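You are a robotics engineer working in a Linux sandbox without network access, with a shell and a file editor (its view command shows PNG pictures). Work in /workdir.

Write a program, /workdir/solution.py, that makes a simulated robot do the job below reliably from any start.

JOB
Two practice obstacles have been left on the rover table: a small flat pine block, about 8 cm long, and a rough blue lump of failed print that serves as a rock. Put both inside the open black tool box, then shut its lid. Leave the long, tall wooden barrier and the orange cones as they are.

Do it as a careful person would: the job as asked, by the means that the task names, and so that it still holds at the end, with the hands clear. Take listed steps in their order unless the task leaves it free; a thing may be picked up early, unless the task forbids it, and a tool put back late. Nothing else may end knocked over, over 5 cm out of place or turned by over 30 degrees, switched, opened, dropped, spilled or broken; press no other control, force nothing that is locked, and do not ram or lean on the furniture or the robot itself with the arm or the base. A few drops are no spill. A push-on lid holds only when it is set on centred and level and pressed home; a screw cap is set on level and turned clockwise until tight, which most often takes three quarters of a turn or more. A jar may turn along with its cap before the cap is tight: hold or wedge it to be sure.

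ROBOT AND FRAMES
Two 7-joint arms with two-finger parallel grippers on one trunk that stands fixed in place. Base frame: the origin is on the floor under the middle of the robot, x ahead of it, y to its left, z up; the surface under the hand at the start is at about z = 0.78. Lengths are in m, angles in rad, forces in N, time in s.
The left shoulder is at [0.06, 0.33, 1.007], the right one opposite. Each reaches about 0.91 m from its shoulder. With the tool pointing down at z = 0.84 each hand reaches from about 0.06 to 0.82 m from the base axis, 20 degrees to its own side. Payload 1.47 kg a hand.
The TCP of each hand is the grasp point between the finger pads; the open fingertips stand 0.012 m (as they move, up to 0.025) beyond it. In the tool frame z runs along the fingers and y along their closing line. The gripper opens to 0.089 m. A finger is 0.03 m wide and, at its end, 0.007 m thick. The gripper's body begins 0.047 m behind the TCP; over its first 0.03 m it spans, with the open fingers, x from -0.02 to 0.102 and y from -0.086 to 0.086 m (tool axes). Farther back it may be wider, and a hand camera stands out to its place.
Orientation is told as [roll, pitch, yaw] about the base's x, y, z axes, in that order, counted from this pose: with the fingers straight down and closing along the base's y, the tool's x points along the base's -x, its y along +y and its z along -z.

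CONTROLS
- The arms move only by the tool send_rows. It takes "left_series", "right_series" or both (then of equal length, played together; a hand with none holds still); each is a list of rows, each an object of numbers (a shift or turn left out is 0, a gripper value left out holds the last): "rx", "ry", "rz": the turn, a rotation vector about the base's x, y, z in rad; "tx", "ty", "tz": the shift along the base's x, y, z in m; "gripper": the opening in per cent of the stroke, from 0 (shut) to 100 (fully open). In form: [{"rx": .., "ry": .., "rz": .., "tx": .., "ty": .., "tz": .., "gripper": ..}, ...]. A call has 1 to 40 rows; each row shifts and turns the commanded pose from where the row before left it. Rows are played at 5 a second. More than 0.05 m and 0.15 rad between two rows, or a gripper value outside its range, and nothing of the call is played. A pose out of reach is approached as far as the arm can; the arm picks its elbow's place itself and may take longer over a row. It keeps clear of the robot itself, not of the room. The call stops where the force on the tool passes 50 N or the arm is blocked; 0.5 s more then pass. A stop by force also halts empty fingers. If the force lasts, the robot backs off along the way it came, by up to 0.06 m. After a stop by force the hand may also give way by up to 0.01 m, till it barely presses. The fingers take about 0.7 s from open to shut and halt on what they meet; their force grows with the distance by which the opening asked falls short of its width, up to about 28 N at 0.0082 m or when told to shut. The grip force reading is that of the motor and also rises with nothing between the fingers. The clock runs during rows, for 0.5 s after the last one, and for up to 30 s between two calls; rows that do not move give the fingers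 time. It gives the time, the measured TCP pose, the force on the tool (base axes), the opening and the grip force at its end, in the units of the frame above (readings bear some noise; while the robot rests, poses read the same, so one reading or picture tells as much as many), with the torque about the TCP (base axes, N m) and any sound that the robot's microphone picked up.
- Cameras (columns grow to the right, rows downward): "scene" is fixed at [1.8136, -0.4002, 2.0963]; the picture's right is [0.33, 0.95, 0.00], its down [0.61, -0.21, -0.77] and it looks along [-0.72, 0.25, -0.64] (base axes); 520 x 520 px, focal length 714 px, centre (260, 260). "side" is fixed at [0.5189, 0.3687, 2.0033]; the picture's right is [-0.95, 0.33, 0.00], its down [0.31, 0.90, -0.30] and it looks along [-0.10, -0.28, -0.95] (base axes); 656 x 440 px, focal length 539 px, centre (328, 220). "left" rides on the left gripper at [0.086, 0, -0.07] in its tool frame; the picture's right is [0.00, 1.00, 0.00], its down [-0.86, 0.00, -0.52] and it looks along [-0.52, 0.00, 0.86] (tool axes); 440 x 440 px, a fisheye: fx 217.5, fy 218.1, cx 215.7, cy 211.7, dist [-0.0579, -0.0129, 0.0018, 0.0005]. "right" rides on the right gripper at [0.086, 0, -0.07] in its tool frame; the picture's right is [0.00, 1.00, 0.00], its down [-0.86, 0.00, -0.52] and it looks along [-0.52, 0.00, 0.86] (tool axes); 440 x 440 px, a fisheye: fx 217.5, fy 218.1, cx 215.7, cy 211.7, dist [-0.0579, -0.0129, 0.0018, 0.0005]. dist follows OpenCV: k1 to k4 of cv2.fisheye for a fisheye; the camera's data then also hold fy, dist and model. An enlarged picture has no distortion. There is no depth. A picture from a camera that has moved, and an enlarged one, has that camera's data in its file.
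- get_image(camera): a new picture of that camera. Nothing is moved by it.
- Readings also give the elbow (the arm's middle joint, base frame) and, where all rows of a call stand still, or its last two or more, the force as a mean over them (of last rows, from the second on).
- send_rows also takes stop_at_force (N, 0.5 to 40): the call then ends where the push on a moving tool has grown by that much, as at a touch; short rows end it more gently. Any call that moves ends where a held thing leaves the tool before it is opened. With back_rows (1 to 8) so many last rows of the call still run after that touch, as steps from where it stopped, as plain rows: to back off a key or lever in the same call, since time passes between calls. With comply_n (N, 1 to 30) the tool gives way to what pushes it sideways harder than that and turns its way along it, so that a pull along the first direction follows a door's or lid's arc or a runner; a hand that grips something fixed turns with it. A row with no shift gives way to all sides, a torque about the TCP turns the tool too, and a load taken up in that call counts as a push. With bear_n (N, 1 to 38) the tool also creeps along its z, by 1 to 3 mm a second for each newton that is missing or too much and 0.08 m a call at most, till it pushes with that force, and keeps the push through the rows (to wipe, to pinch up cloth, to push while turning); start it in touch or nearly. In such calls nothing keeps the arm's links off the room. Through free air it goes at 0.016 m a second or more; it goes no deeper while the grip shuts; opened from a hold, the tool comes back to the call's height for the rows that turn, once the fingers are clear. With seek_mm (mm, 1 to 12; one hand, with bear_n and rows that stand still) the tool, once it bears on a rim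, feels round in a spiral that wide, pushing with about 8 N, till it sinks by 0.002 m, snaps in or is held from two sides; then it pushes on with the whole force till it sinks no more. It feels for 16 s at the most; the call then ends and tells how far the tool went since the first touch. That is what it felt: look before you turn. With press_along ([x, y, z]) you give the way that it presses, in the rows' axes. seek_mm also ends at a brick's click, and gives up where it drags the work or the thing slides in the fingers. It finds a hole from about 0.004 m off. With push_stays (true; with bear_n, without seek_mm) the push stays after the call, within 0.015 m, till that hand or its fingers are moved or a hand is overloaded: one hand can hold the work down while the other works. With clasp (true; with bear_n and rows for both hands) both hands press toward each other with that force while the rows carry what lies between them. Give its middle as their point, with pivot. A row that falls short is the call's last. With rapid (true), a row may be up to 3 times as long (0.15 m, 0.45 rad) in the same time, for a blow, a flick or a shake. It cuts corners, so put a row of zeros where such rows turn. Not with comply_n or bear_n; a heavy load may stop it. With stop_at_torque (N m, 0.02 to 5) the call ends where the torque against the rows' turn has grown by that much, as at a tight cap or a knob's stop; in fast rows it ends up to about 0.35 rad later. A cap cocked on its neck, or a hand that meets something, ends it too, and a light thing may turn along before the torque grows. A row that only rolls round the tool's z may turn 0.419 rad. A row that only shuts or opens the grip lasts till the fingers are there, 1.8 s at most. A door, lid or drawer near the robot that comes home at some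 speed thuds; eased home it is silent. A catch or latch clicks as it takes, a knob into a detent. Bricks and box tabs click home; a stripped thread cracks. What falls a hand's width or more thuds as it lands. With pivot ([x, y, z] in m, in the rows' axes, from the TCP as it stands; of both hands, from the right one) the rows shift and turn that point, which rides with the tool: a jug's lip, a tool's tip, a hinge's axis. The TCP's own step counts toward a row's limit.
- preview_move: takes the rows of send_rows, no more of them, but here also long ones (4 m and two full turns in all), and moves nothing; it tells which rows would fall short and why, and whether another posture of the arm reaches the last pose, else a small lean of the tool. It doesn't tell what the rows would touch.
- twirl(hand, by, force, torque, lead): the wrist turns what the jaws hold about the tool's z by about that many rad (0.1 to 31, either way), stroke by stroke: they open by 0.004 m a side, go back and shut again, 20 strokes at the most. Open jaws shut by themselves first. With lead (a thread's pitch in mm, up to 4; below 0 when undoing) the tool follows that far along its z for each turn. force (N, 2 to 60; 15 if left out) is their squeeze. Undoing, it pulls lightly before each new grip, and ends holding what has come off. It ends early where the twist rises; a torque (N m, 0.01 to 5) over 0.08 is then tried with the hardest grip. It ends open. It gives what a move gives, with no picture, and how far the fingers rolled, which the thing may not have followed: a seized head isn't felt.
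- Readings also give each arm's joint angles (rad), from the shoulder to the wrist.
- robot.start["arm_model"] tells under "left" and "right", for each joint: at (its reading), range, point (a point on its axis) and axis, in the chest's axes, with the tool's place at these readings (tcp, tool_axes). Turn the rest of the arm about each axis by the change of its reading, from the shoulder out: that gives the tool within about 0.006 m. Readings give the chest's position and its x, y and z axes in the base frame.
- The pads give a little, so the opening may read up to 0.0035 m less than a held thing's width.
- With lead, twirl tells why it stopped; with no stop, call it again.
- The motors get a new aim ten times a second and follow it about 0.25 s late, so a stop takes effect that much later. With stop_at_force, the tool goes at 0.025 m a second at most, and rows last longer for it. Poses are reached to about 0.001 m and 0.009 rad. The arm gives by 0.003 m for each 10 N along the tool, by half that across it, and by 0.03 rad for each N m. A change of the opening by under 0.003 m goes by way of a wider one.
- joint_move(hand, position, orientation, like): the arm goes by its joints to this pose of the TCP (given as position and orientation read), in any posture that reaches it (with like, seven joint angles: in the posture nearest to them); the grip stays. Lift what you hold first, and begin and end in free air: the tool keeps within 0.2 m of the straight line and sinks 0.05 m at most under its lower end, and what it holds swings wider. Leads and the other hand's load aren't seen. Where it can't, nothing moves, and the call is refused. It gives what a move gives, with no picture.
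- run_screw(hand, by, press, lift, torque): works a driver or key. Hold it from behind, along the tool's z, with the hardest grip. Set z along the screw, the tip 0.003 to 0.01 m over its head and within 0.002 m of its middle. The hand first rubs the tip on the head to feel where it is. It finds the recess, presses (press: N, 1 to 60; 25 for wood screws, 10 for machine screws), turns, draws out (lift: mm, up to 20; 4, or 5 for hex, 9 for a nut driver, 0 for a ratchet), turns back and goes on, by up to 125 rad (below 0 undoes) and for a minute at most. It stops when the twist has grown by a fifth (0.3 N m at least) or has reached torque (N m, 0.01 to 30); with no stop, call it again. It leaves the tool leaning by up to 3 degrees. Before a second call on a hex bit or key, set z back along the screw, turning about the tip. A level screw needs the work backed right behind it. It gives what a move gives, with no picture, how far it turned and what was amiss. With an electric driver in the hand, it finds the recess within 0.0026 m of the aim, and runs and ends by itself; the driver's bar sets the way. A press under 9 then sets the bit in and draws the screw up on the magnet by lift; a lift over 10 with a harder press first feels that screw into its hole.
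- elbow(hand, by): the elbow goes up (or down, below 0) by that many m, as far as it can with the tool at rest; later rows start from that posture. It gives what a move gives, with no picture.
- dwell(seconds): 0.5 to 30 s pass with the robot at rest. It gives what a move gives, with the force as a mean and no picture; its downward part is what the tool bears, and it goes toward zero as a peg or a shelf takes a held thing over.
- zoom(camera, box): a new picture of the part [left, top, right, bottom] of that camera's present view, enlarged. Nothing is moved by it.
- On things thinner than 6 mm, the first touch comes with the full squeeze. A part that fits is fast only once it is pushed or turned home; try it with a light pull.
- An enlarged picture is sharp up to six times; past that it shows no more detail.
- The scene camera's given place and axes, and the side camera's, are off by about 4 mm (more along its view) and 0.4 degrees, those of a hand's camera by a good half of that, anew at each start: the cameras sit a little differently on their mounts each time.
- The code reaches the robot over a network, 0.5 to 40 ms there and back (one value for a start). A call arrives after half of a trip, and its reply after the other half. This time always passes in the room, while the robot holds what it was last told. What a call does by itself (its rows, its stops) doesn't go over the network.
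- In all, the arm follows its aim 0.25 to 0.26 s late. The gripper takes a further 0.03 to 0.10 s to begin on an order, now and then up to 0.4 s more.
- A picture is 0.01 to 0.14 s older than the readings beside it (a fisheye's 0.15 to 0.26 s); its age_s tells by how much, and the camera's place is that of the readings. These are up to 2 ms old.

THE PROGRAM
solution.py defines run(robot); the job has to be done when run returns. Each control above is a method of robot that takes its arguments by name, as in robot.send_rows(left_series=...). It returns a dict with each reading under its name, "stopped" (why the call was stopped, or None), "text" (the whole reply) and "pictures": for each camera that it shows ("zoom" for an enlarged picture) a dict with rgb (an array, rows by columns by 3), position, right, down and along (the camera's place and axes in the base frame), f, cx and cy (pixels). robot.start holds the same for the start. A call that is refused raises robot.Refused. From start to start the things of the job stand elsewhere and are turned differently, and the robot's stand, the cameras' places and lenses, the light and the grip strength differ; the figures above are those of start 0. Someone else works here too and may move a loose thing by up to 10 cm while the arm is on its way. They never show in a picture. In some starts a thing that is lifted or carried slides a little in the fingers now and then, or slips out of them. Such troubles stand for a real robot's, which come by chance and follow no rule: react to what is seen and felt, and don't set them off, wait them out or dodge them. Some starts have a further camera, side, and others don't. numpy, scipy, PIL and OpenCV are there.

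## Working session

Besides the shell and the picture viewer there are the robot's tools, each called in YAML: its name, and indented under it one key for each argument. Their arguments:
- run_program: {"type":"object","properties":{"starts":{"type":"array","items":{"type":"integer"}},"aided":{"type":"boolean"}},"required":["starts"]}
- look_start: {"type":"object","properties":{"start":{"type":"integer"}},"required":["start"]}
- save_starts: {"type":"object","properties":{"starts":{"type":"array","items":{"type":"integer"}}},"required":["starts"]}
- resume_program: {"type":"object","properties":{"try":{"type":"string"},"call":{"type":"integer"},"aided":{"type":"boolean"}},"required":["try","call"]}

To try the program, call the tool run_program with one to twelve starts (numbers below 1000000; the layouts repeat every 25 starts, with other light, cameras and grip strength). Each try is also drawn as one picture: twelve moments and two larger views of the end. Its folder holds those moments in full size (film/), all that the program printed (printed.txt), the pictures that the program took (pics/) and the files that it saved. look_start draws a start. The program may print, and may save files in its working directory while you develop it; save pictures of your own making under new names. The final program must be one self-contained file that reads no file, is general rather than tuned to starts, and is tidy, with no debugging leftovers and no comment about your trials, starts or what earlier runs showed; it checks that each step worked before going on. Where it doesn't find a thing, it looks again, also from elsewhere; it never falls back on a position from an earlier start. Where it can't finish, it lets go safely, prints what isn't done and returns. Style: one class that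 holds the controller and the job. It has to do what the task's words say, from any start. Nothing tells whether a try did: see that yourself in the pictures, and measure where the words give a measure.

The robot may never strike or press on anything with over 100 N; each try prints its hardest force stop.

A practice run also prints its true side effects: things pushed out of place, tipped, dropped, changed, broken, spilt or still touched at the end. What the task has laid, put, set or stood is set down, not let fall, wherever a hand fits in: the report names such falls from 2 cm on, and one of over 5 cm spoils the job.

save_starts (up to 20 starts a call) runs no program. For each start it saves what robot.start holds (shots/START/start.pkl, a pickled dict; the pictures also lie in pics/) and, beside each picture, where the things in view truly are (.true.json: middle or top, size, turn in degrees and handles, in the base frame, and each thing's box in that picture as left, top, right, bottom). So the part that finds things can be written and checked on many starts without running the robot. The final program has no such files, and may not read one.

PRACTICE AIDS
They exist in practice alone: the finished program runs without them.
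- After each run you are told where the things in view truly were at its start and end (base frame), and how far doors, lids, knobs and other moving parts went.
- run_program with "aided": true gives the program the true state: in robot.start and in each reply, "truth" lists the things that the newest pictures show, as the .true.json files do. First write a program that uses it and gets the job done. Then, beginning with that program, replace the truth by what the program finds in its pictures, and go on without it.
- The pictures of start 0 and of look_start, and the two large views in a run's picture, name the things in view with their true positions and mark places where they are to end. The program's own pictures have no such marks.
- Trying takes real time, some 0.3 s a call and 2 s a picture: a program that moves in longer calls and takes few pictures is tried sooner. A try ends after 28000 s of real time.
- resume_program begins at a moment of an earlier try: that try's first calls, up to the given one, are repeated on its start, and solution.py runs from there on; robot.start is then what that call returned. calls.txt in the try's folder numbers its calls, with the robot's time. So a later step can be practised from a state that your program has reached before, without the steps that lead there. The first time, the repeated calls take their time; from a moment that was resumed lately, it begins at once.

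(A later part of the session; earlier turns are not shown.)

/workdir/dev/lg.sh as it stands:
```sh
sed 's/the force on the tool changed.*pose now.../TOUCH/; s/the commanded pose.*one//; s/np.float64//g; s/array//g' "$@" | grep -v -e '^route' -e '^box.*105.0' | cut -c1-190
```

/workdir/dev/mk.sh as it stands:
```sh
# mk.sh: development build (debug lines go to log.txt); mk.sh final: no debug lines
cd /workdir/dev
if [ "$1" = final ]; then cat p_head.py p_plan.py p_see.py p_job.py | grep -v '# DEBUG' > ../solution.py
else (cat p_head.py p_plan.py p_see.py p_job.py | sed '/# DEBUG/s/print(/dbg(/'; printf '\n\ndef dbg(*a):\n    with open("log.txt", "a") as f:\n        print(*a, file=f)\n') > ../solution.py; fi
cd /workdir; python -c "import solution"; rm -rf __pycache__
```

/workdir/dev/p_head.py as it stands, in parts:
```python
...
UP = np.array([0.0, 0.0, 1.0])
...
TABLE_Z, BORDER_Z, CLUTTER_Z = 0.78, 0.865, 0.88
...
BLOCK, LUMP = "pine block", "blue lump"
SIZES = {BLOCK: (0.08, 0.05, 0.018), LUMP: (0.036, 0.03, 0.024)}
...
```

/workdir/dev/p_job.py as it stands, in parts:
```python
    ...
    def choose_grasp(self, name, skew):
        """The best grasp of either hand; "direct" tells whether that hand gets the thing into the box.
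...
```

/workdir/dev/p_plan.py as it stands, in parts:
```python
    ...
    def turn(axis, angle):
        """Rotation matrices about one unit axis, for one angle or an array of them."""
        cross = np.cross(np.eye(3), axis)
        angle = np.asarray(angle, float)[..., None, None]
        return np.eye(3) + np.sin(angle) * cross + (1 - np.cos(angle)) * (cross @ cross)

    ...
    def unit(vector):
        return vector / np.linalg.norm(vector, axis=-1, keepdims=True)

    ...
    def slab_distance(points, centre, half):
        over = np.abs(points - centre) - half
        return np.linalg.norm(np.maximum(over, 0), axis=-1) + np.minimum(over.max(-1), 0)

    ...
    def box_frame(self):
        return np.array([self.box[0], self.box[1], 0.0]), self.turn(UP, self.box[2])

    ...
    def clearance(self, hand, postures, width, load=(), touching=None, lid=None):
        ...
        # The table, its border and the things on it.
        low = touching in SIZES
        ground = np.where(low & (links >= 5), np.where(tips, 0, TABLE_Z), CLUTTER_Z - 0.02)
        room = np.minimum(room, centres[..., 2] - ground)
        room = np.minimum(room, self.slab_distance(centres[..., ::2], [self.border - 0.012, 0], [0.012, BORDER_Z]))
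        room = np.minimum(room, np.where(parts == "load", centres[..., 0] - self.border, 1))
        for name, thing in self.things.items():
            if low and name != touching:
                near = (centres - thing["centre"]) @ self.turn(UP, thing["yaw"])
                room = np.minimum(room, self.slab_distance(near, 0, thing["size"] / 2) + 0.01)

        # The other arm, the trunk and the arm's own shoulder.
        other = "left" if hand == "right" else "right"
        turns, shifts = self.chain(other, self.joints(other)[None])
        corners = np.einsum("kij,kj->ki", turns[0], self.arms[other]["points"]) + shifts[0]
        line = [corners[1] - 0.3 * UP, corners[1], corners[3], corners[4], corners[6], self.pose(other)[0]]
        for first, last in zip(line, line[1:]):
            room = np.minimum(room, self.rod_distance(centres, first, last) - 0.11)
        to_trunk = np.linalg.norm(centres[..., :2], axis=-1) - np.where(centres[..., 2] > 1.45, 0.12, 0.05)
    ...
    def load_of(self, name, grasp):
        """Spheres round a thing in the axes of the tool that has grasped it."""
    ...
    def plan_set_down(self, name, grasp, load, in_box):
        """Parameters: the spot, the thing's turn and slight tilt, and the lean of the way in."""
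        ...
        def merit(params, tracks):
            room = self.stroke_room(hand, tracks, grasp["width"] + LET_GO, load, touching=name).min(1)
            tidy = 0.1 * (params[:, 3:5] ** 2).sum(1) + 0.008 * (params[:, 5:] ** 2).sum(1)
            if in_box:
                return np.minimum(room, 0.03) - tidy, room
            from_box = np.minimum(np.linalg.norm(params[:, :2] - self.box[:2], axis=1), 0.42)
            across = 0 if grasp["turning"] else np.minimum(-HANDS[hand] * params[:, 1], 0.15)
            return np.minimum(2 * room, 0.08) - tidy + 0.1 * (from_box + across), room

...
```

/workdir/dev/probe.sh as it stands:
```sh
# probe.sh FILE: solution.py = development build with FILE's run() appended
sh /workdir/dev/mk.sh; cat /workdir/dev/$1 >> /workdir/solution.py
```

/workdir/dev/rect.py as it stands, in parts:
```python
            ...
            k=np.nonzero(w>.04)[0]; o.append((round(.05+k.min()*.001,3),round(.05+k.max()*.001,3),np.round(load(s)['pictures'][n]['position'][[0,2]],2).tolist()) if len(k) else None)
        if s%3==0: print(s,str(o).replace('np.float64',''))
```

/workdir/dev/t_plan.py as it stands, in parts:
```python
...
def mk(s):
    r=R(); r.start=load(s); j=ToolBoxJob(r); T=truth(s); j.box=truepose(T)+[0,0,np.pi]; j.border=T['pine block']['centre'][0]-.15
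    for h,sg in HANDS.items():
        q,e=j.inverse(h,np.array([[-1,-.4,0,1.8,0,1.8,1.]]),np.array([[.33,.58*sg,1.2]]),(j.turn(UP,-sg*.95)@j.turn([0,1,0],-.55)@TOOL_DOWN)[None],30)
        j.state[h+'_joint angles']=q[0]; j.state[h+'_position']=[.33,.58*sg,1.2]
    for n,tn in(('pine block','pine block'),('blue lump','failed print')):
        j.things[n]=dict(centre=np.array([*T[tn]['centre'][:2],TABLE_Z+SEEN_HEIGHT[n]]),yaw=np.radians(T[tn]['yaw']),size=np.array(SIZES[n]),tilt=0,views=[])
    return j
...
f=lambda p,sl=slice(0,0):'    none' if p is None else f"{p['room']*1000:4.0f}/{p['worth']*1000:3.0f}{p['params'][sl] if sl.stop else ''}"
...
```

```bash
cd /workdir; sh dev/lg.sh runs/032_start56/log.txt | grep -v -e '^   ->' -e adjust -e '^[0-9]' -e '^find' | sed -n '/at floor/,$p' | cut -c1-130 | tail -n +14 | head -75
```

```text
close blue lump [([0.4298, 0.2608], -45, [0.037, 0.032])]
lump 2 0.94 0.81 [0.425 0.265 0.801] [-0.23  0.38 -0.9 ]
at grasp [ 0.     -0.0004 -0.0003]
width 0.0302 [0.4, -0.5, -0.1]
lifted 267.8 0.0302 [0.1, 0.3, 0.4]
set ((0.026), ([ 0.04,  0.  , -0.53, -0.02,  0.11,  0.28, -0.08]))
blue lump left grasp 0.004 [-0.26 -0.13 -0.15  0.08  0.  ] 0.018
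blue lump right grasp 0.004 [-0.5  -0.17 -0.11  0.05  0.  ] 0.025
blue lump left grasp -0.001 [-0.64 -0.1  -0.15  0.08  0.  ] 0.018
blue lump right grasp -0.001 [-0.23 -0.17 -0.09  0.03  0.  ] 0.024
close blue lump [([0.7149, 0.0415], -21, [0.039, 0.033])]
lump 1 0.92 0.9 [0.71  0.034 0.798] [ 0.4   0.68 -0.61]
blue lump right grasp 0.005 [ 0.88  0.26  0.   -0.    0.  ] 0.025
blue lump right grasp -0.001 [-0.4  -0.21 -0.05 -0.07  0.  ] 0.026
blue lump right grasp 0.001 [ 0.71  0.21 -0.04 -0.07  0.  ] 0.03
blue lump right grasp -0.001 [ 0.65  0.22 -0.    0.01  0.  ] 0.028
close blue lump [([0.7098, 0.044], -22, [0.039, 0.033])]
lump 2 0.81 0.71 [0.711 0.036 0.796] [ 0.33  0.82 -0.46]
close blue lump [([0.7091, 0.0412], -22, [0.04, 0.037])]
lump 3 0.84 0.73 [0.711 0.046 0.798] [-0.21 -0.71 -0.67]
  ! 374.2 send_rows stopped in row 16 (right hand): TOUCHone 0.0884 0.0761
at grasp [ 0.0006 -0.0011  0.0089]
lifted 378.2 0.0761 [0.5, -0.5, -0.1]
blue lump left grasp 0.004 [-1.   -0.12 -0.16  0.06  0.  ] 0.011
blue lump right grasp 0.004 [-0.38 -0.17 -0.1   0.04  0.  ] 0.025
blue lump left grasp -0.001 [-0.59 -0.1  -0.14  0.09  0.  ] 0.019
blue lump right grasp -0.001 [-0.7  -0.19 -0.04  0.02  0.  ] 0.021
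close blue lump [([0.7151, 0.0419], -22, [0.039, 0.033])]
lump 1 0.92 0.89 [0.71  0.034 0.802] [ 0. -0. -1.]
blue lump right grasp 0.005 [0.61 0.26 0.   0.   0.  ] 0.03
blue lump right grasp 0.0 [ 0.49  0.22 -0.03 -0.08  0.  ] 0.029
blue lump right grasp -0.001 [ 0.12  0.22  0.02 -0.01  0.  ] 0.027
close blue lump [([0.7105, 0.0441], -21, [0.04, 0.033])]
lump 2 0.83 0.73 [0.711 0.037 0.796] [ 0.34  0.81 -0.49]
close blue lump [([0.7086, 0.0409], -22, [0.04, 0.037])]
lump 3 0.84 0.74 [0.712 0.046 0.798] [-0.32 -0.66 -0.68]
  ! 457.8 send_rows stopped in row 16 (right hand): TOUCHone 0.0884 0.076
at grasp [-0.0003 -0.0038  0.0084]
lifted 461.8 0.076 [0.8, 0.7, -1.1]
blue lump left grasp 0.004 [-0.13 -0.13 -0.15  0.09  0.  ] 0.022
blue lump right grasp 0.004 [-0.61 -0.17 -0.1   0.05  0.  ] 0.025
blue lump left grasp -0.001 [-0.05 -0.13 -0.14  0.09  0.  ] 0.015
blue lump right grasp -0.001 [-0.36 -0.19 -0.04 -0.02  0.  ] 0.025
close blue lump [([0.7152, 0.0421], -22, [0.04, 0.033])]
lump 1 0.91 0.92 [0.71  0.035 0.801] [ 0.34  0.28 -0.9 ]
blue lump right grasp 0.005 [ 0.83  0.27 -0.   -0.01  0.  ] 0.028
blue lump right grasp -0.0 [ 0.39  0.22 -0.04 -0.07  0.  ] 0.029
blue lump right grasp -0.001 [ 1.    0.23 -0.   -0.    0.  ] 0.027
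close blue lump [([0.7098, 0.0441], -22, [0.039, 0.033])]
lump 2 0.82 0.73 [0.711 0.037 0.796] [ 0.31  0.84 -0.44]
close blue lump [([0.7089, 0.0406], -22, [0.04, 0.037])]
lump 3 0.84 0.73 [0.711 0.045 0.799] [-0.44 -0.48 -0.76]
  ! 541.6 send_rows stopped in row 16 (right hand): TOUCHone 0.0884 0.076
at grasp [ 0.0004 -0.0026  0.0088]
lifted 545.5 0.076 [-0.5, 0.3, -0.1]
blue lump left grasp 0.004 [-0.94 -0.12 -0.15  0.08  0.  ] 0.02
blue lump right grasp 0.004 [-0.37 -0.18 -0.1   0.05  0.  ] 0.025
blue lump left grasp -0.001 [-0.54 -0.12 -0.16  0.06  0.  ] 0.018
blue lump right grasp -0.0 [ 0.48  0.3  -0.01 -0.    0.  ] 0.028
close blue lump [([0.7149, 0.0425], -22, [0.04, 0.033])]
lump 1 0.91 0.9 [0.71  0.035 0.802] [ 0.  0. -1.]
blue lump right grasp 0.005 [0.14 0.27 0.   0.01 0.  ] 0.03
blue lump right grasp -0.001 [ 0.67  0.22 -0.05 -0.07  0.  ] 0.029
blue lump right grasp -0.001 [ 0.8   0.23  0.01 -0.    0.  ] 0.027
close blue lump [([0.71, 0.0438], -22, [0.039, 0.033])]
lump 2 0.83 0.75 [0.71  0.037 0.796] [ 0.32  0.83 -0.46]
close blue lump [([0.7091, 0.0406], -22, [0.04, 0.037])]
lump 3 0.85 0.75 [0.712 0.046 0.798] [-0.22 -0.73 -0.64]
  ! 622.6 send_rows stopped in row 16 (right hand): TOUCHone 0.0884 0.076
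at grasp [-0.0014 -0.0024  0.009 ]
lifted 626.5 0.076 [0.1, 0.3, 0.6]
blue lump left grasp 0.004 [-0.75 -0.13 -0.15  0.08  0.  ] 0.012
blue lump right grasp 0.005 [ 0.06  0.34 -0.01 -0.02  0.  ] 0.027
blue lump left grasp -0.001 [-0.66 -0.13 -0.15  0.07  0.  ] 0.021
blue lump right grasp -0.001 [-0.34 -0.19 -0.11  0.04  0.  ] 0.021
```

```bash
cd /workdir/dev; python - <<'E'
def sub(f,a,b):
    s=open(f).read(); assert s.count(a)==1,(f,a,s.count(a)); open(f,'w').write(s.replace(a,b))
sub('p_plan.py','''                near = (centres - thing["centre"]) @ self.turn(UP, thing["yaw"])
                room = np.minimum(room, self.slab_distance(near, 0, thing["size"] / 2) + 0.01)
''','''                near = (centres - [*thing["centre"][:2], TABLE_Z]) @ self.turn(UP, thing["yaw"])
                room = np.minimum(room, self.slab_distance(near, 0, thing["size"] * [0.5, 0.5, 1.5]) + 0.004)
''')
E
sh mk.sh; cat t_plan.py; ls ../shots | tr '\n' ' '
```

```text
import sys,time; from common import *; from calib import truepose
exec(''.join(l for f in('head','plan','see','job') for l in open(f'p_{f}.py') if 'DEBUG' not in l))
class R: pass
def mk(s):
    r=R(); r.start=load(s); j=ToolBoxJob(r); T=truth(s); j.box=truepose(T)+[0,0,np.pi]; j.border=T['pine block']['centre'][0]-.15
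    for h,sg in HANDS.items():
        q,e=j.inverse(h,np.array([[-1,-.4,0,1.8,0,1.8,1.]]),np.array([[.33,.58*sg,1.2]]),(j.turn(UP,-sg*.95)@j.turn([0,1,0],-.55)@TOOL_DOWN)[None],30)
        j.state[h+'_joint angles']=q[0]; j.state[h+'_position']=[.33,.58*sg,1.2]
    for n,tn in(('pine block','pine block'),('blue lump','failed print')):
        j.things[n]=dict(centre=np.array([*T[tn]['centre'][:2],TABLE_Z+SEEN_HEIGHT[n]]),yaw=np.radians(T[tn]['yaw']),size=np.array(SIZES[n]),tilt=0,views=[])
    return j
np.set_printoptions(precision=2,suppress=True,linewidth=200)
f=lambda p,sl=slice(0,0):'    none' if p is None else f"{p['room']*1000:4.0f}/{p['worth']*1000:3.0f}{p['params'][sl] if sl.stop else ''}"
if __name__=='__main__':
  for s in map(int,sys.argv[1:]):
    j=mk(s); t=time.time(); o=f'{s:2}'
    if s%10==0: print(j.joints('left'),j.joints('right'),load(s)['left_position'])
    for n in SIZES:
        g=j.choose_grasp(n,0); ld=j.load_of(n,g); p=j.plan_set_down(n,g,ld,g['direct']); h=g['hand']; rest=j.joints(h)
        j.state[h+'_width']=g['opening']; r1=j.plan_route(h,g['entry'],()); j.state[h+'_joint angles']=g['entry']; j.state[h+'_width']=g['width']; r2=j.plan_route(h,p['entry'],ld)
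        j.state[h+'_joint angles']=p['entry']; r3=j.plan_route(h,rest,()); j.state[h+'_joint angles']=rest
        al=p['tools'][-1]@(ld[len(ld)//2-1,:3]-ld[0,:3]); j.things[n].update(centre=p['places'][-1]+p['tools'][-1]@ld[:,:3].mean(0),yaw=np.arctan2(al[1],al[0]))
        o+=f" | {n[:4]} {h[0]} {'D' if g['direct'] else 'R'} g {f(g,slice(1,2)):16} s {f(p,slice(3,5)):22} r{len(r1)}{len(r2)}{len(r3)}"
    l=j.best(map(j.plan_lid,HANDS)); h=l['hand']; j.state[h+'_width']=HANDLE_OPENING
    print(o,f"| lid {h[0]} {f(l,slice(2,5))} r{len(j.plan_route(h,l['entry'],()))}",round(time.time()-t),flush=True)
0 1 10 1000 10009 11 11010 12 12011 13 13012 14 14013 15 15014 16 16015 17 17016 18 18017 19 19018 2 2001 20019 3 3002 4 4003 5 5004 6 6005 7 7006 8 8007 9 9008 
```

```bash
cd /workdir/dev; export OMP_NUM_THREADS=1 OPENBLAS_NUM_THREADS=1; (python t_plan.py 1 2 3 4 5 6 7 8 9 0 > /tmp/p1.txt &  python t_plan.py 11 12 13 14 15 16 17 18 19 10 > /tmp/p2.txt; wait); cat /tmp/p1.txt /tmp/p2.txt | grep '|' | sed 's/\[[^]]*\]//g; s/  */ /g'
```

```text
 1 | pine r D g 26/ 44 s 21/ 20 r131 | blue r D g 31/ 43 s 17/ 15 r361 | lid r 29/ 25 r5 30
 2 | pine l D g 42/ 45 s 22/ 19 r541 | blue l D g 9/ 20 s 21/ 17 r451 | lid l 28/ 26 r5 74
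 3 | pine r D g 41/ 39 s 17/ 13 r161 | blue r D g 44/ 29 s 2/ 0 r361 | lid r 29/ 22 r4 65
 4 | pine l D g 42/ 46 s 22/ 20 r222 | blue l D g 44/ 43 s 18/ 17 r143 | lid l 28/ 26 r1 28
 5 | pine r D g 26/ 46 s 23/ 22 r141 | blue r D g 25/ 52 s 28/ 27 r461 | lid l 29/ 26 r1 35
 6 | pine r D g 43/ 46 s 25/ 20 r131 | blue r D g 44/ 49 s 25/ 24 r451 | lid l 29/ 25 r1 28
 7 | pine l D g 25/ 45 s 22/ 21 r461 | blue l D g 27/ 41 s 31/ 28 r341 | lid r 28/ 27 r1 29
 8 | pine l D g 42/ 44 s 22/ 20 r471 | blue l D g 13/ 22 s 20/ 16 r151 | lid l 28/ 24 r6 32
 9 | pine l D g 42/ 46 s 22/ 21 r371 | blue l D g 25/ 44 s 26/ 18 r151 | lid l 29/ 26 r5 31
 0 | pine l D g 40/ 46 s 22/ 21 r371 | blue l D g 25/ 48 s 29/ 26 r141 | lid l 28/ 26 r4 36
11 | pine l D g 42/ 45 s 24/ 20 r214 | blue r D g 5/ 22 s 17/ 12 r331 | lid l 28/ 27 r1 38
12 | pine r D g 43/ 45 s 22/ 21 r143 | blue r D g 45/ 48 s 29/ 26 r214 | lid r 28/ 23 r1 29
13 | pine r D g 42/ 46 s 21/ 19 r151 | blue r D g 36/ 36 s 9/ 7 r271 | lid r 32/ 24 r4 43
14 | pine r D g 28/ 37 s 16/ 14 r151 | blue r D g 44/ 30 s 8/ 5 r381 | lid r 28/ 23 r4 62
15 | pine l D g 40/ 46 s 22/ 22 r131 | blue r D g 14/ 32 s 21/ 19 r223 | lid r 29/ 21 r1 29
16 | pine l D g 42/ 46 s 23/ 21 r361 | blue l D g 44/ 50 s 27/ 26 r121 | lid l 29/ 27 r4 33
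17 | pine l D g 42/ 47 s 22/ 20 r313 | blue l D g 25/ 46 s 24/ 22 r275 | lid l 28/ 25 r1 29
18 | pine r D g 27/ 43 s 21/ 19 r141 | blue r D g 42/ 51 s 26/ 23 r361 | lid l 29/ 26 r1 31
19 | pine l D g 42/ 45 s 22/ 21 r231 | blue l D g 26/ 50 s 27/ 25 r111 | lid r 28/ 19 r1 28
10 | pine r D g 43/ 46 s 22/ 21 r145 | blue l D g 27/ 45 s 26/ 24 r131 | lid r 28/ 18 r1 26
```

```bash
cd /workdir/dev; export OMP_NUM_THREADS=1 OPENBLAS_NUM_THREADS=1; cat > t_order.py <<'E'
from t_plan import *
for s in map(int,sys.argv[1:]):
  for order in ([BLOCK,LUMP],[LUMP,BLOCK]):
    j=mk(s); o=f'{s:2}'
    for n in order:
        g=j.choose_grasp(n,0); ld=j.load_of(n,g); p=j.plan_set_down(n,g,ld,g['direct']); h=g['hand']
        al=p['tools'][-1]@(ld[len(ld)//2-1,:3]-ld[0,:3]); j.things[n].update(centre=p['places'][-1]+p['tools'][-1]@ld[:,:3].mean(0),yaw=np.arctan2(al[1],al[0]))
        o+=f" | {n[:4]} {h[0]} {'D' if g['direct'] else 'R'} g {f(g,slice(1,2))} s {f(p,slice(0,7))}"
    print(o,flush=True)
E
(python t_order.py 3 13 > /tmp/p1.txt &  python t_order.py 14 1 > /tmp/p2.txt; wait); cat /tmp/p1.txt /tmp/p2.txt | sed 's/  */ /g'; grep -h '^set' ../runs/030_start{78,88,89}/log.txt | sed 's/np.float64//; s/array//' | cut -c1-100
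```

```text
 3 | pine r D g 41/ 39[0.1] s 17/ 13[ 0.09 -0.01 -0.68 -0.15 0.01 0.25 -0.17] | blue r D g 43/ 32[0.] s 6/ 4[ 0.15 0.01 3.17 -0.06 0. -0.1 -0.34]
 3 | blue r D g 44/ 39[-0.] s 19/ 16[ 0.1 -0.02 -0.8 -0.09 0.04 0.13 -0.22] | pine r D g 27/ 18[-0.17] s 2/ -2[ 0.06 0.04 1.91 0.12 -0.1 0.29 -0.05]
13 | pine r D g 42/ 46[0.03] s 21/ 19[ 0.07 0.01 -0.61 0.09 0.09 -0.21 -0.17] | blue r D g 43/ 32[0.01] s 8/ 7[ 0.15 0. -3.14 -0.04 -0.02 0.03 0.07]
13 | blue r D g 44/ 51[-0.01] s 25/ 23[ 0.08 0. 0.5 0.03 -0.01 0.28 0.19] | pine r D g 42/ 22[-0.03] s 12/ 7[ 0.01 -0.02 -2.54 -0.02 -0.19 0.13 -0.14]
14 | pine r D g 28/ 37[-0.16] s 16/ 14[ 0.07 -0.01 -2.35 -0.06 0.07 0.11 -0.18] | blue r D g 44/ 32[-0.07] s 11/ 9[ 0.12 0.04 0.75 0.11 -0.07 0.14 -0.12]
14 | blue r D g 44/ 41[0.05] s 25/ 22[ 0.09 -0. -0.48 -0.13 0.06 0.17 -0.18] | pine r D g 43/ 26[-0.18] s 0/ -1[ 0.13 0.04 0.9 0.05 -0.05 -0.03 -0.21]
 1 | pine r D g 26/ 44[-0.16] s 21/ 20[ 0.04 -0. 3.7 -0. 0.04 0.26 0.04] | blue r D g 31/ 43[-0.] s 18/ 16[ 0.12 -0.02 -0.7 -0.05 -0.12 0.07 -0.09]
 1 | blue r D g 31/ 51[-0.] s 27/ 25[ 0.07 0.01 -0.53 0.08 0.01 0.4 0.09] | pine r D g 43/ 41[-0.18] s 21/ 18[-0.02 0. 2.59 0.14 -0.06 0.1 0.08]
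set ((0.02), ([ 0.07, -0.  ,  0.55,  0.11,  0.17,  0.32, -0.14]))
set ((0.008), ([ 0.15,  0.  , -3.12, -0.06,  0.05,  0.03, -0.09]))
set ((0.02), ([ 0.1 ,  0.  ,  0.59,  0.02,  0.01,  0.05, -0.14]))
set ((0.025), ([ 0.01,  0.  , -0.44, -0.06,  0.2 ,  0.28,  0.01]))
set ((0.017), ([ 0.06, -0.02,  3.95, -0.11,  0.03,  0.43,  0.07]))
set ((0.007), ([ 0.14,  0.01, -3.15,  0.01,  0.02, -0.  , -0.3 ]))
```

```bash
cd /workdir/dev; export OMP_NUM_THREADS=1 OPENBLAS_NUM_THREADS=1; cp p_plan.py /tmp/p_plan_nobias.py; python - <<'E'
def sub(f,a,b):
    s=open(f).read(); assert s.count(a)==1,(f,a,s.count(a)); open(f,'w').write(s.replace(a,b))
sub('p_plan.py','''                return np.minimum(room, 0.03) - tidy, room
''','''                # The first thing goes further in, which leaves the nearer room to the second.
                away = self.unit(self.box[:2] - self.arms[hand]["points"][1, :2]) @ self.box_frame()[1][:2, 0]
                further = 0 if any(map(self.in_box, self.things)) else BIAS * away * params[:, 0]
                return np.minimum(room, 0.03) - tidy + further, room
''')
E
cat > t_order.py <<'E'
import t_plan; from t_plan import *
for s in map(int,sys.argv[1:]):
  for b in (0.06,0.12):
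    t_plan.BIAS=b
    j=mk(s); o=f'{s:2} {b}'
    for n in SIZES:
        g=j.choose_grasp(n,0); ld=j.load_of(n,g); p=j.plan_set_down(n,g,ld,g['direct']); h=g['hand']
        al=p['tools'][-1]@(ld[len(ld)//2-1,:3]-ld[0,:3]); j.things[n].update(centre=p['places'][-1]+p['tools'][-1]@ld[:,:3].mean(0),yaw=np.arctan2(al[1],al[0]))
        o+=f" | {n[:4]} {h[0]} {'D' if g['direct'] else 'R'} g {f(g,slice(1,2))} s {f(p,slice(0,5))}"
    print(o,flush=True)
E
(python t_order.py 3 13 4 > /tmp/p1.txt &  python t_order.py 14 1 8 > /tmp/p2.txt; wait); cat /tmp/p1.txt /tmp/p2.txt | sed 's/  */ /g'
```

```text
 3 0.06 | pine r D g 41/ 30[0.1] s 17/ 11[ 0.1 -0.01 -0.78 -0.12 -0.03] | blue r D g 44/ 31[0.] s 5/ 3[ 0.15 0.02 3.17 -0.09 -0.05]
 3 0.12 | pine r D g 41/ 32[0.1] s 18/ 8[ 0.09 -0.01 -0.69 -0.14 0.03] | blue r D g 43/ 32[0.] s 6/ 4[ 0.15 0.01 3.2 -0.06 -0.02]
13 0.06 | pine r D g 42/ 42[0.03] s 23/ 17[ 0.07 0.01 -0.64 0.07 0.15] | blue r D g 44/ 34[0.01] s 11/ 9[ 0.13 -0.03 -0.7 -0.07 -0.11]
13 0.12 | pine r D g 42/ 40[0.03] s 22/ 16[ 0.03 0. -0.6 -0.05 0.15] | blue r D g 44/ 47[0.01] s 24/ 22[ 0.12 0. 0.55 -0.06 -0.11]
 4 0.06 | pine r D g 27/ 44[0.1] s 22/ 21[ 0.01 0. -0.59 -0.01 0.04] | blue l D g 44/ 49[0.03] s 26/ 23[ 0.11 -0. -0.49 0.03 -0.12]
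 4 0.12 | pine r D g 27/ 47[0.1] s 22/ 23[-0.03 -0. 0.61 0.03 0.04] | blue l D g 44/ 51[0.03] s 26/ 24[ 0.1 -0.01 -0.49 -0.06 -0.11]
14 0.06 | pine r D g 28/ 34[-0.16] s 16/ 10[ 0.04 -0. -2.7 -0.1 -0.12] | blue r D g 44/ 39[-0.05] s 14/ 13[ 0.11 -0.03 -0.86 -0.07 -0.03]
14 0.12 | pine r D g 28/ 31[-0.16] s 15/ 8[ 0.06 -0.01 -2.48 -0.09 -0.09] | blue r D g 44/ 36[-0.07] s 9/ 7[ 0.12 -0.02 -0.69 -0.1 0.02]
 1 0.06 | pine r D g 26/ 44[-0.16] s 21/ 19[ 0.02 -0.01 3.72 0.01 0.04] | blue r D g 31/ 49[-0.] s 25/ 24[ 0.12 -0. 0.53 -0.07 -0.08]
 1 0.12 | pine r D g 26/ 43[-0.16] s 19/ 20[-0.01 -0. 3.7 -0.03 -0.03] | blue r D g 31/ 49[-0.] s 27/ 25[ 0.09 0.01 0.49 0.06 -0.03]
 8 0.06 | pine l D g 42/ 41[-0.] s 22/ 17[-0.08 0. -2.56 0.02 0.07] | blue l D g 13/ 23[0.41] s 15/ 11[-0.01 -0.02 2.78 0.04 0.13]
 8 0.12 | pine l D g 42/ 37[-0.] s 22/ 14[-0.08 0. -2.56 0.03 0.08] | blue l D g 13/ 21[0.41] s 15/ 12[0.01 0.01 3.21 0.04 0.1 ]
```

```bash
cd /workdir/dev; sed -i 's/else BIAS \* away/else 0.1 * away/' p_plan.py; grep -n "BIAS" p_*.py; grep -n -A4 "first thing goes" p_plan.py; sh probe.sh pr11.py
```

```text
320:                # The first thing goes further in, which leaves the nearer room to the second.
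321-                away = self.unit(self.box[:2] - self.arms[hand]["points"][1, :2]) @ self.box_frame()[1][:2, 0]
322-                further = 0 if any(map(self.in_box, self.things)) else 0.1 * away * params[:, 0]
323-                return np.minimum(room, 0.03) - tidy + further, room
324-            from_box = np.minimum(np.linalg.norm(params[:, :2] - self.box[:2], axis=1), 0.42)
```

run_program:
  starts: [56,83,103]
  aided: true

```text
start 56: the program ran to its end; ended at 544 s after 300 calls; force stops 0; side effects: none; picture: runs/033_start56/film.png
truly, at the start (base frame, m): pine block middle [0.34, -0.2, 0.789], turned 180.0 degrees; tool box top [0.755, 0.032, 0.784], turned 8.0 degrees; failed print middle [0.386, 0.217, 0.792], turned -50.0 degrees; tool box lid middle [0.73, 0.204, 0.997], turned to 105.0 degrees (shut 0.0, open 105.0)
truly, at the end (base frame, m): tool box lid middle [0.756, 0.031, 0.947], turned to -0.0 degrees (shut 0.0, open 105.0); rover power switch middle [0.342, 0.754, 0.836], turned to -12.0 degrees (shut -12.0, open 12.0); rover go button middle [0.4, 0.745, 0.838], slid to -0.0 (shut 0.0, open 0.003); marker cone middle [0.37, -0.7, 0.824], turned -95.0 degrees; rover right wheel middle [0.307, 0.76, 0.812], turned to 0.0 degrees (shut 0.0, open 360.0); rover mode dial middle [0.375, 0.835, 0.844], turned to 0.0 degrees (shut 0.0, open 60.0); rover middle [0.375, 0.789, 0.807], turned 0.0 degrees; rover left wheel middle [0.443, 0.76, 0.812], turned to 0.0 degrees (shut 0.0, open 360.0)
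truly, parts that move: tool box lid turns from 0 (shut) to 105 (open) degrees: 105 at the start, -0 to 105 on the way, -0 at the end; rover power switch turns from -12 (shut) to 12 (open) degrees: -12 at the start, -12 to -12 on the way, -12 at the end; rover right wheel turns from 0 (shut) to 360 (open) degrees: 0 at the start, 0 to 0 on the way, 0 at the end; rover mode dial turns from 0 (shut) to 60 (open) degrees: 0 at the start, 0 to 0 on the way, 0 at the end; rover left wheel turns from 0 (shut) to 360 (open) degrees: 0 at the start, 0 to 0 on the way, 0 at the end; rover go button slides from 0 (shut) to 3 (open) mm: -0 at the start, -0 to -0 on the way, -0 at the end
The pine block is not in the fingers; looking for it again.
DROP pine block 0.025 ([0.72, 0.019, 0.793], 0)
The pine block is not in the fingers; looking for it again.
The pine block is not in the fingers; looking for it again.
SET 328 True ([0.714, 0.039, 0.793], 0)
DROP blue lump 0.025 ([0.643, -0.003, 0.796], 0)
The blue lump is not in the fingers; looking for it again.
SET 477 True ([0.635, 0.011, 0.796], 0)
Both things are in the tool box and its lid is shut.

start 83: the program ran to its end; ended at 456 s after 272 calls; force stops 0; side effects: none; picture: runs/033_start83/film.png
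truly, at the start (base frame, m): pine block middle [0.39, -0.25, 0.789], turned -180.0 degrees; tool box top [0.751, 0.042, 0.784], turned 105.0 degrees; failed print middle [0.271, 0.303, 0.792], turned -175.0 degrees; tool box lid middle [0.583, -0.005, 0.997], turned to 105.0 degrees (shut 0.0, open 105.0)
truly, at the end (base frame, m): tool box lid middle [0.751, 0.043, 0.947], turned to -0.0 degrees (shut 0.0, open 105.0); rover power switch middle [0.392, 0.704, 0.836], turned to -12.0 degrees (shut -12.0, open 12.0); rover go button middle [0.45, 0.695, 0.838], slid to -0.0 (shut 0.0, open 0.003); rover right wheel middle [0.357, 0.71, 0.812], turned to 0.0 degrees (shut 0.0, open 360.0); rover mode dial middle [0.425, 0.785, 0.844], turned to 0.0 degrees (shut 0.0, open 60.0); rover middle [0.425, 0.739, 0.807], turned 0.0 degrees; marker cone middle [0.42, -0.75, 0.824], turned -95.0 degrees; rover left wheel middle [0.493, 0.71, 0.812], turned to 0.0 degrees (shut 0.0, open 360.0)
truly, parts that move: tool box lid turns from 0 (shut) to 105 (open) degrees: 105 at the start, -0 to 105 on the way, -0 at the end; rover power switch turns from -12 (shut) to 12 (open) degrees: -12 at the start, -12 to -12 on the way, -12 at the end; rover go button slides from 0 (shut) to 3 (open) mm: -0 at the start, -0 to -0 on the way, -0 at the end; rover right wheel turns from 0 (shut) to 360 (open) degrees: 0 at the start, 0 to 0 on the way, 0 at the end; rover mode dial turns from 0 (shut) to 60 (open) degrees: 0 at the start, 0 to 0 on the way, 0 at the end; rover left wheel turns from 0 (shut) to 360 (open) degrees: 0 at the start, 0 to 0 on the way, 0 at the end
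DROP pine block 0.13 ([0.734, 0.097, 0.793], 0)
The pine block is not in the fingers; looking for it again.
SET 181 True ([0.722, 0.126, 0.793], 0)
DROP blue lump 0.025 ([0.753, 0.043, 0.796], 0)
The blue lump is not in the fingers; looking for it again.
SET 376 True ([0.731, 0.047, 0.796], 0)
Both things are in the tool box and its lid is shut.

start 103: the program ran to its end; ended at 637 s after 316 calls; force stops 0; side effects: none; picture: runs/033_start103/film.png
truly, at the start (base frame, m): pine block middle [0.34, -0.2, 0.789], turned 180.0 degrees; tool box top [0.748, 0.037, 0.784], turned 84.0 degrees; failed print middle [0.373, 0.223, 0.792], turned 65.0 degrees; tool box lid middle [0.574, 0.055, 0.997], turned to 105.0 degrees (shut 0.0, open 105.0)
truly, at the end (base frame, m): tool box lid middle [0.749, 0.035, 0.947], turned to -0.0 degrees (shut 0.0, open 105.0); rover power switch middle [0.342, 0.754, 0.836], turned to -12.0 degrees (shut -12.0, open 12.0); rover go button middle [0.4, 0.745, 0.838], slid to -0.0 (shut 0.0, open 0.003); marker cone middle [0.37, -0.7, 0.824], turned -95.0 degrees; rover right wheel middle [0.307, 0.76, 0.812], turned to 0.0 degrees (shut 0.0, open 360.0); rover mode dial middle [0.375, 0.835, 0.844], turned to 0.0 degrees (shut 0.0, open 60.0); rover middle [0.375, 0.789, 0.807], turned 0.0 degrees; rover left wheel middle [0.443, 0.76, 0.812], turned to 0.0 degrees (shut 0.0, open 360.0)
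truly, parts that move: tool box lid turns from 0 (shut) to 105 (open) degrees: 105 at the start, -0 to 105 on the way, -0 at the end; rover go button slides from 0 (shut) to 3 (open) mm: -0 at the start, -0 to -0 on the way, -0 at the end; rover power switch turns from -12 (shut) to 12 (open) degrees: -12 at the start, -12 to -12 on the way, -12 at the end; rover right wheel turns from 0 (shut) to 360 (open) degrees: 0 at the start, 0 to 0 on the way, 0 at the end; rover mode dial turns from 0 (shut) to 60 (open) degrees: 0 at the start, 0 to 0 on the way, 0 at the end; rover left wheel turns from 0 (shut) to 360 (open) degrees: 0 at the start, 0 to 0 on the way, 0 at the end
DROP pine block 0.13 ([0.724, -0.043, 0.793], 0)
The pine block is not in the fingers; looking for it again.
SET 186 True ([0.739, -0.045, 0.793], 0)
The blue lump is not in the fingers; looking for it again.
The blue lump is not in the fingers; looking for it again.
DROP blue lump 0.025 ([0.745, -0.116, 0.796], 0)
The blue lump is not in the fingers; looking for it again.
Not done: the blue lump has fallen and can't be put right, so it stays as it fell.
Both things are in the tool box and its lid is shut.
```

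```bash
cd /workdir/dev; mkdir -p old/v23; cp p_*.py old/v23/; sh mk.sh; grep -c Dropper ../solution.py
```

```text
0
```

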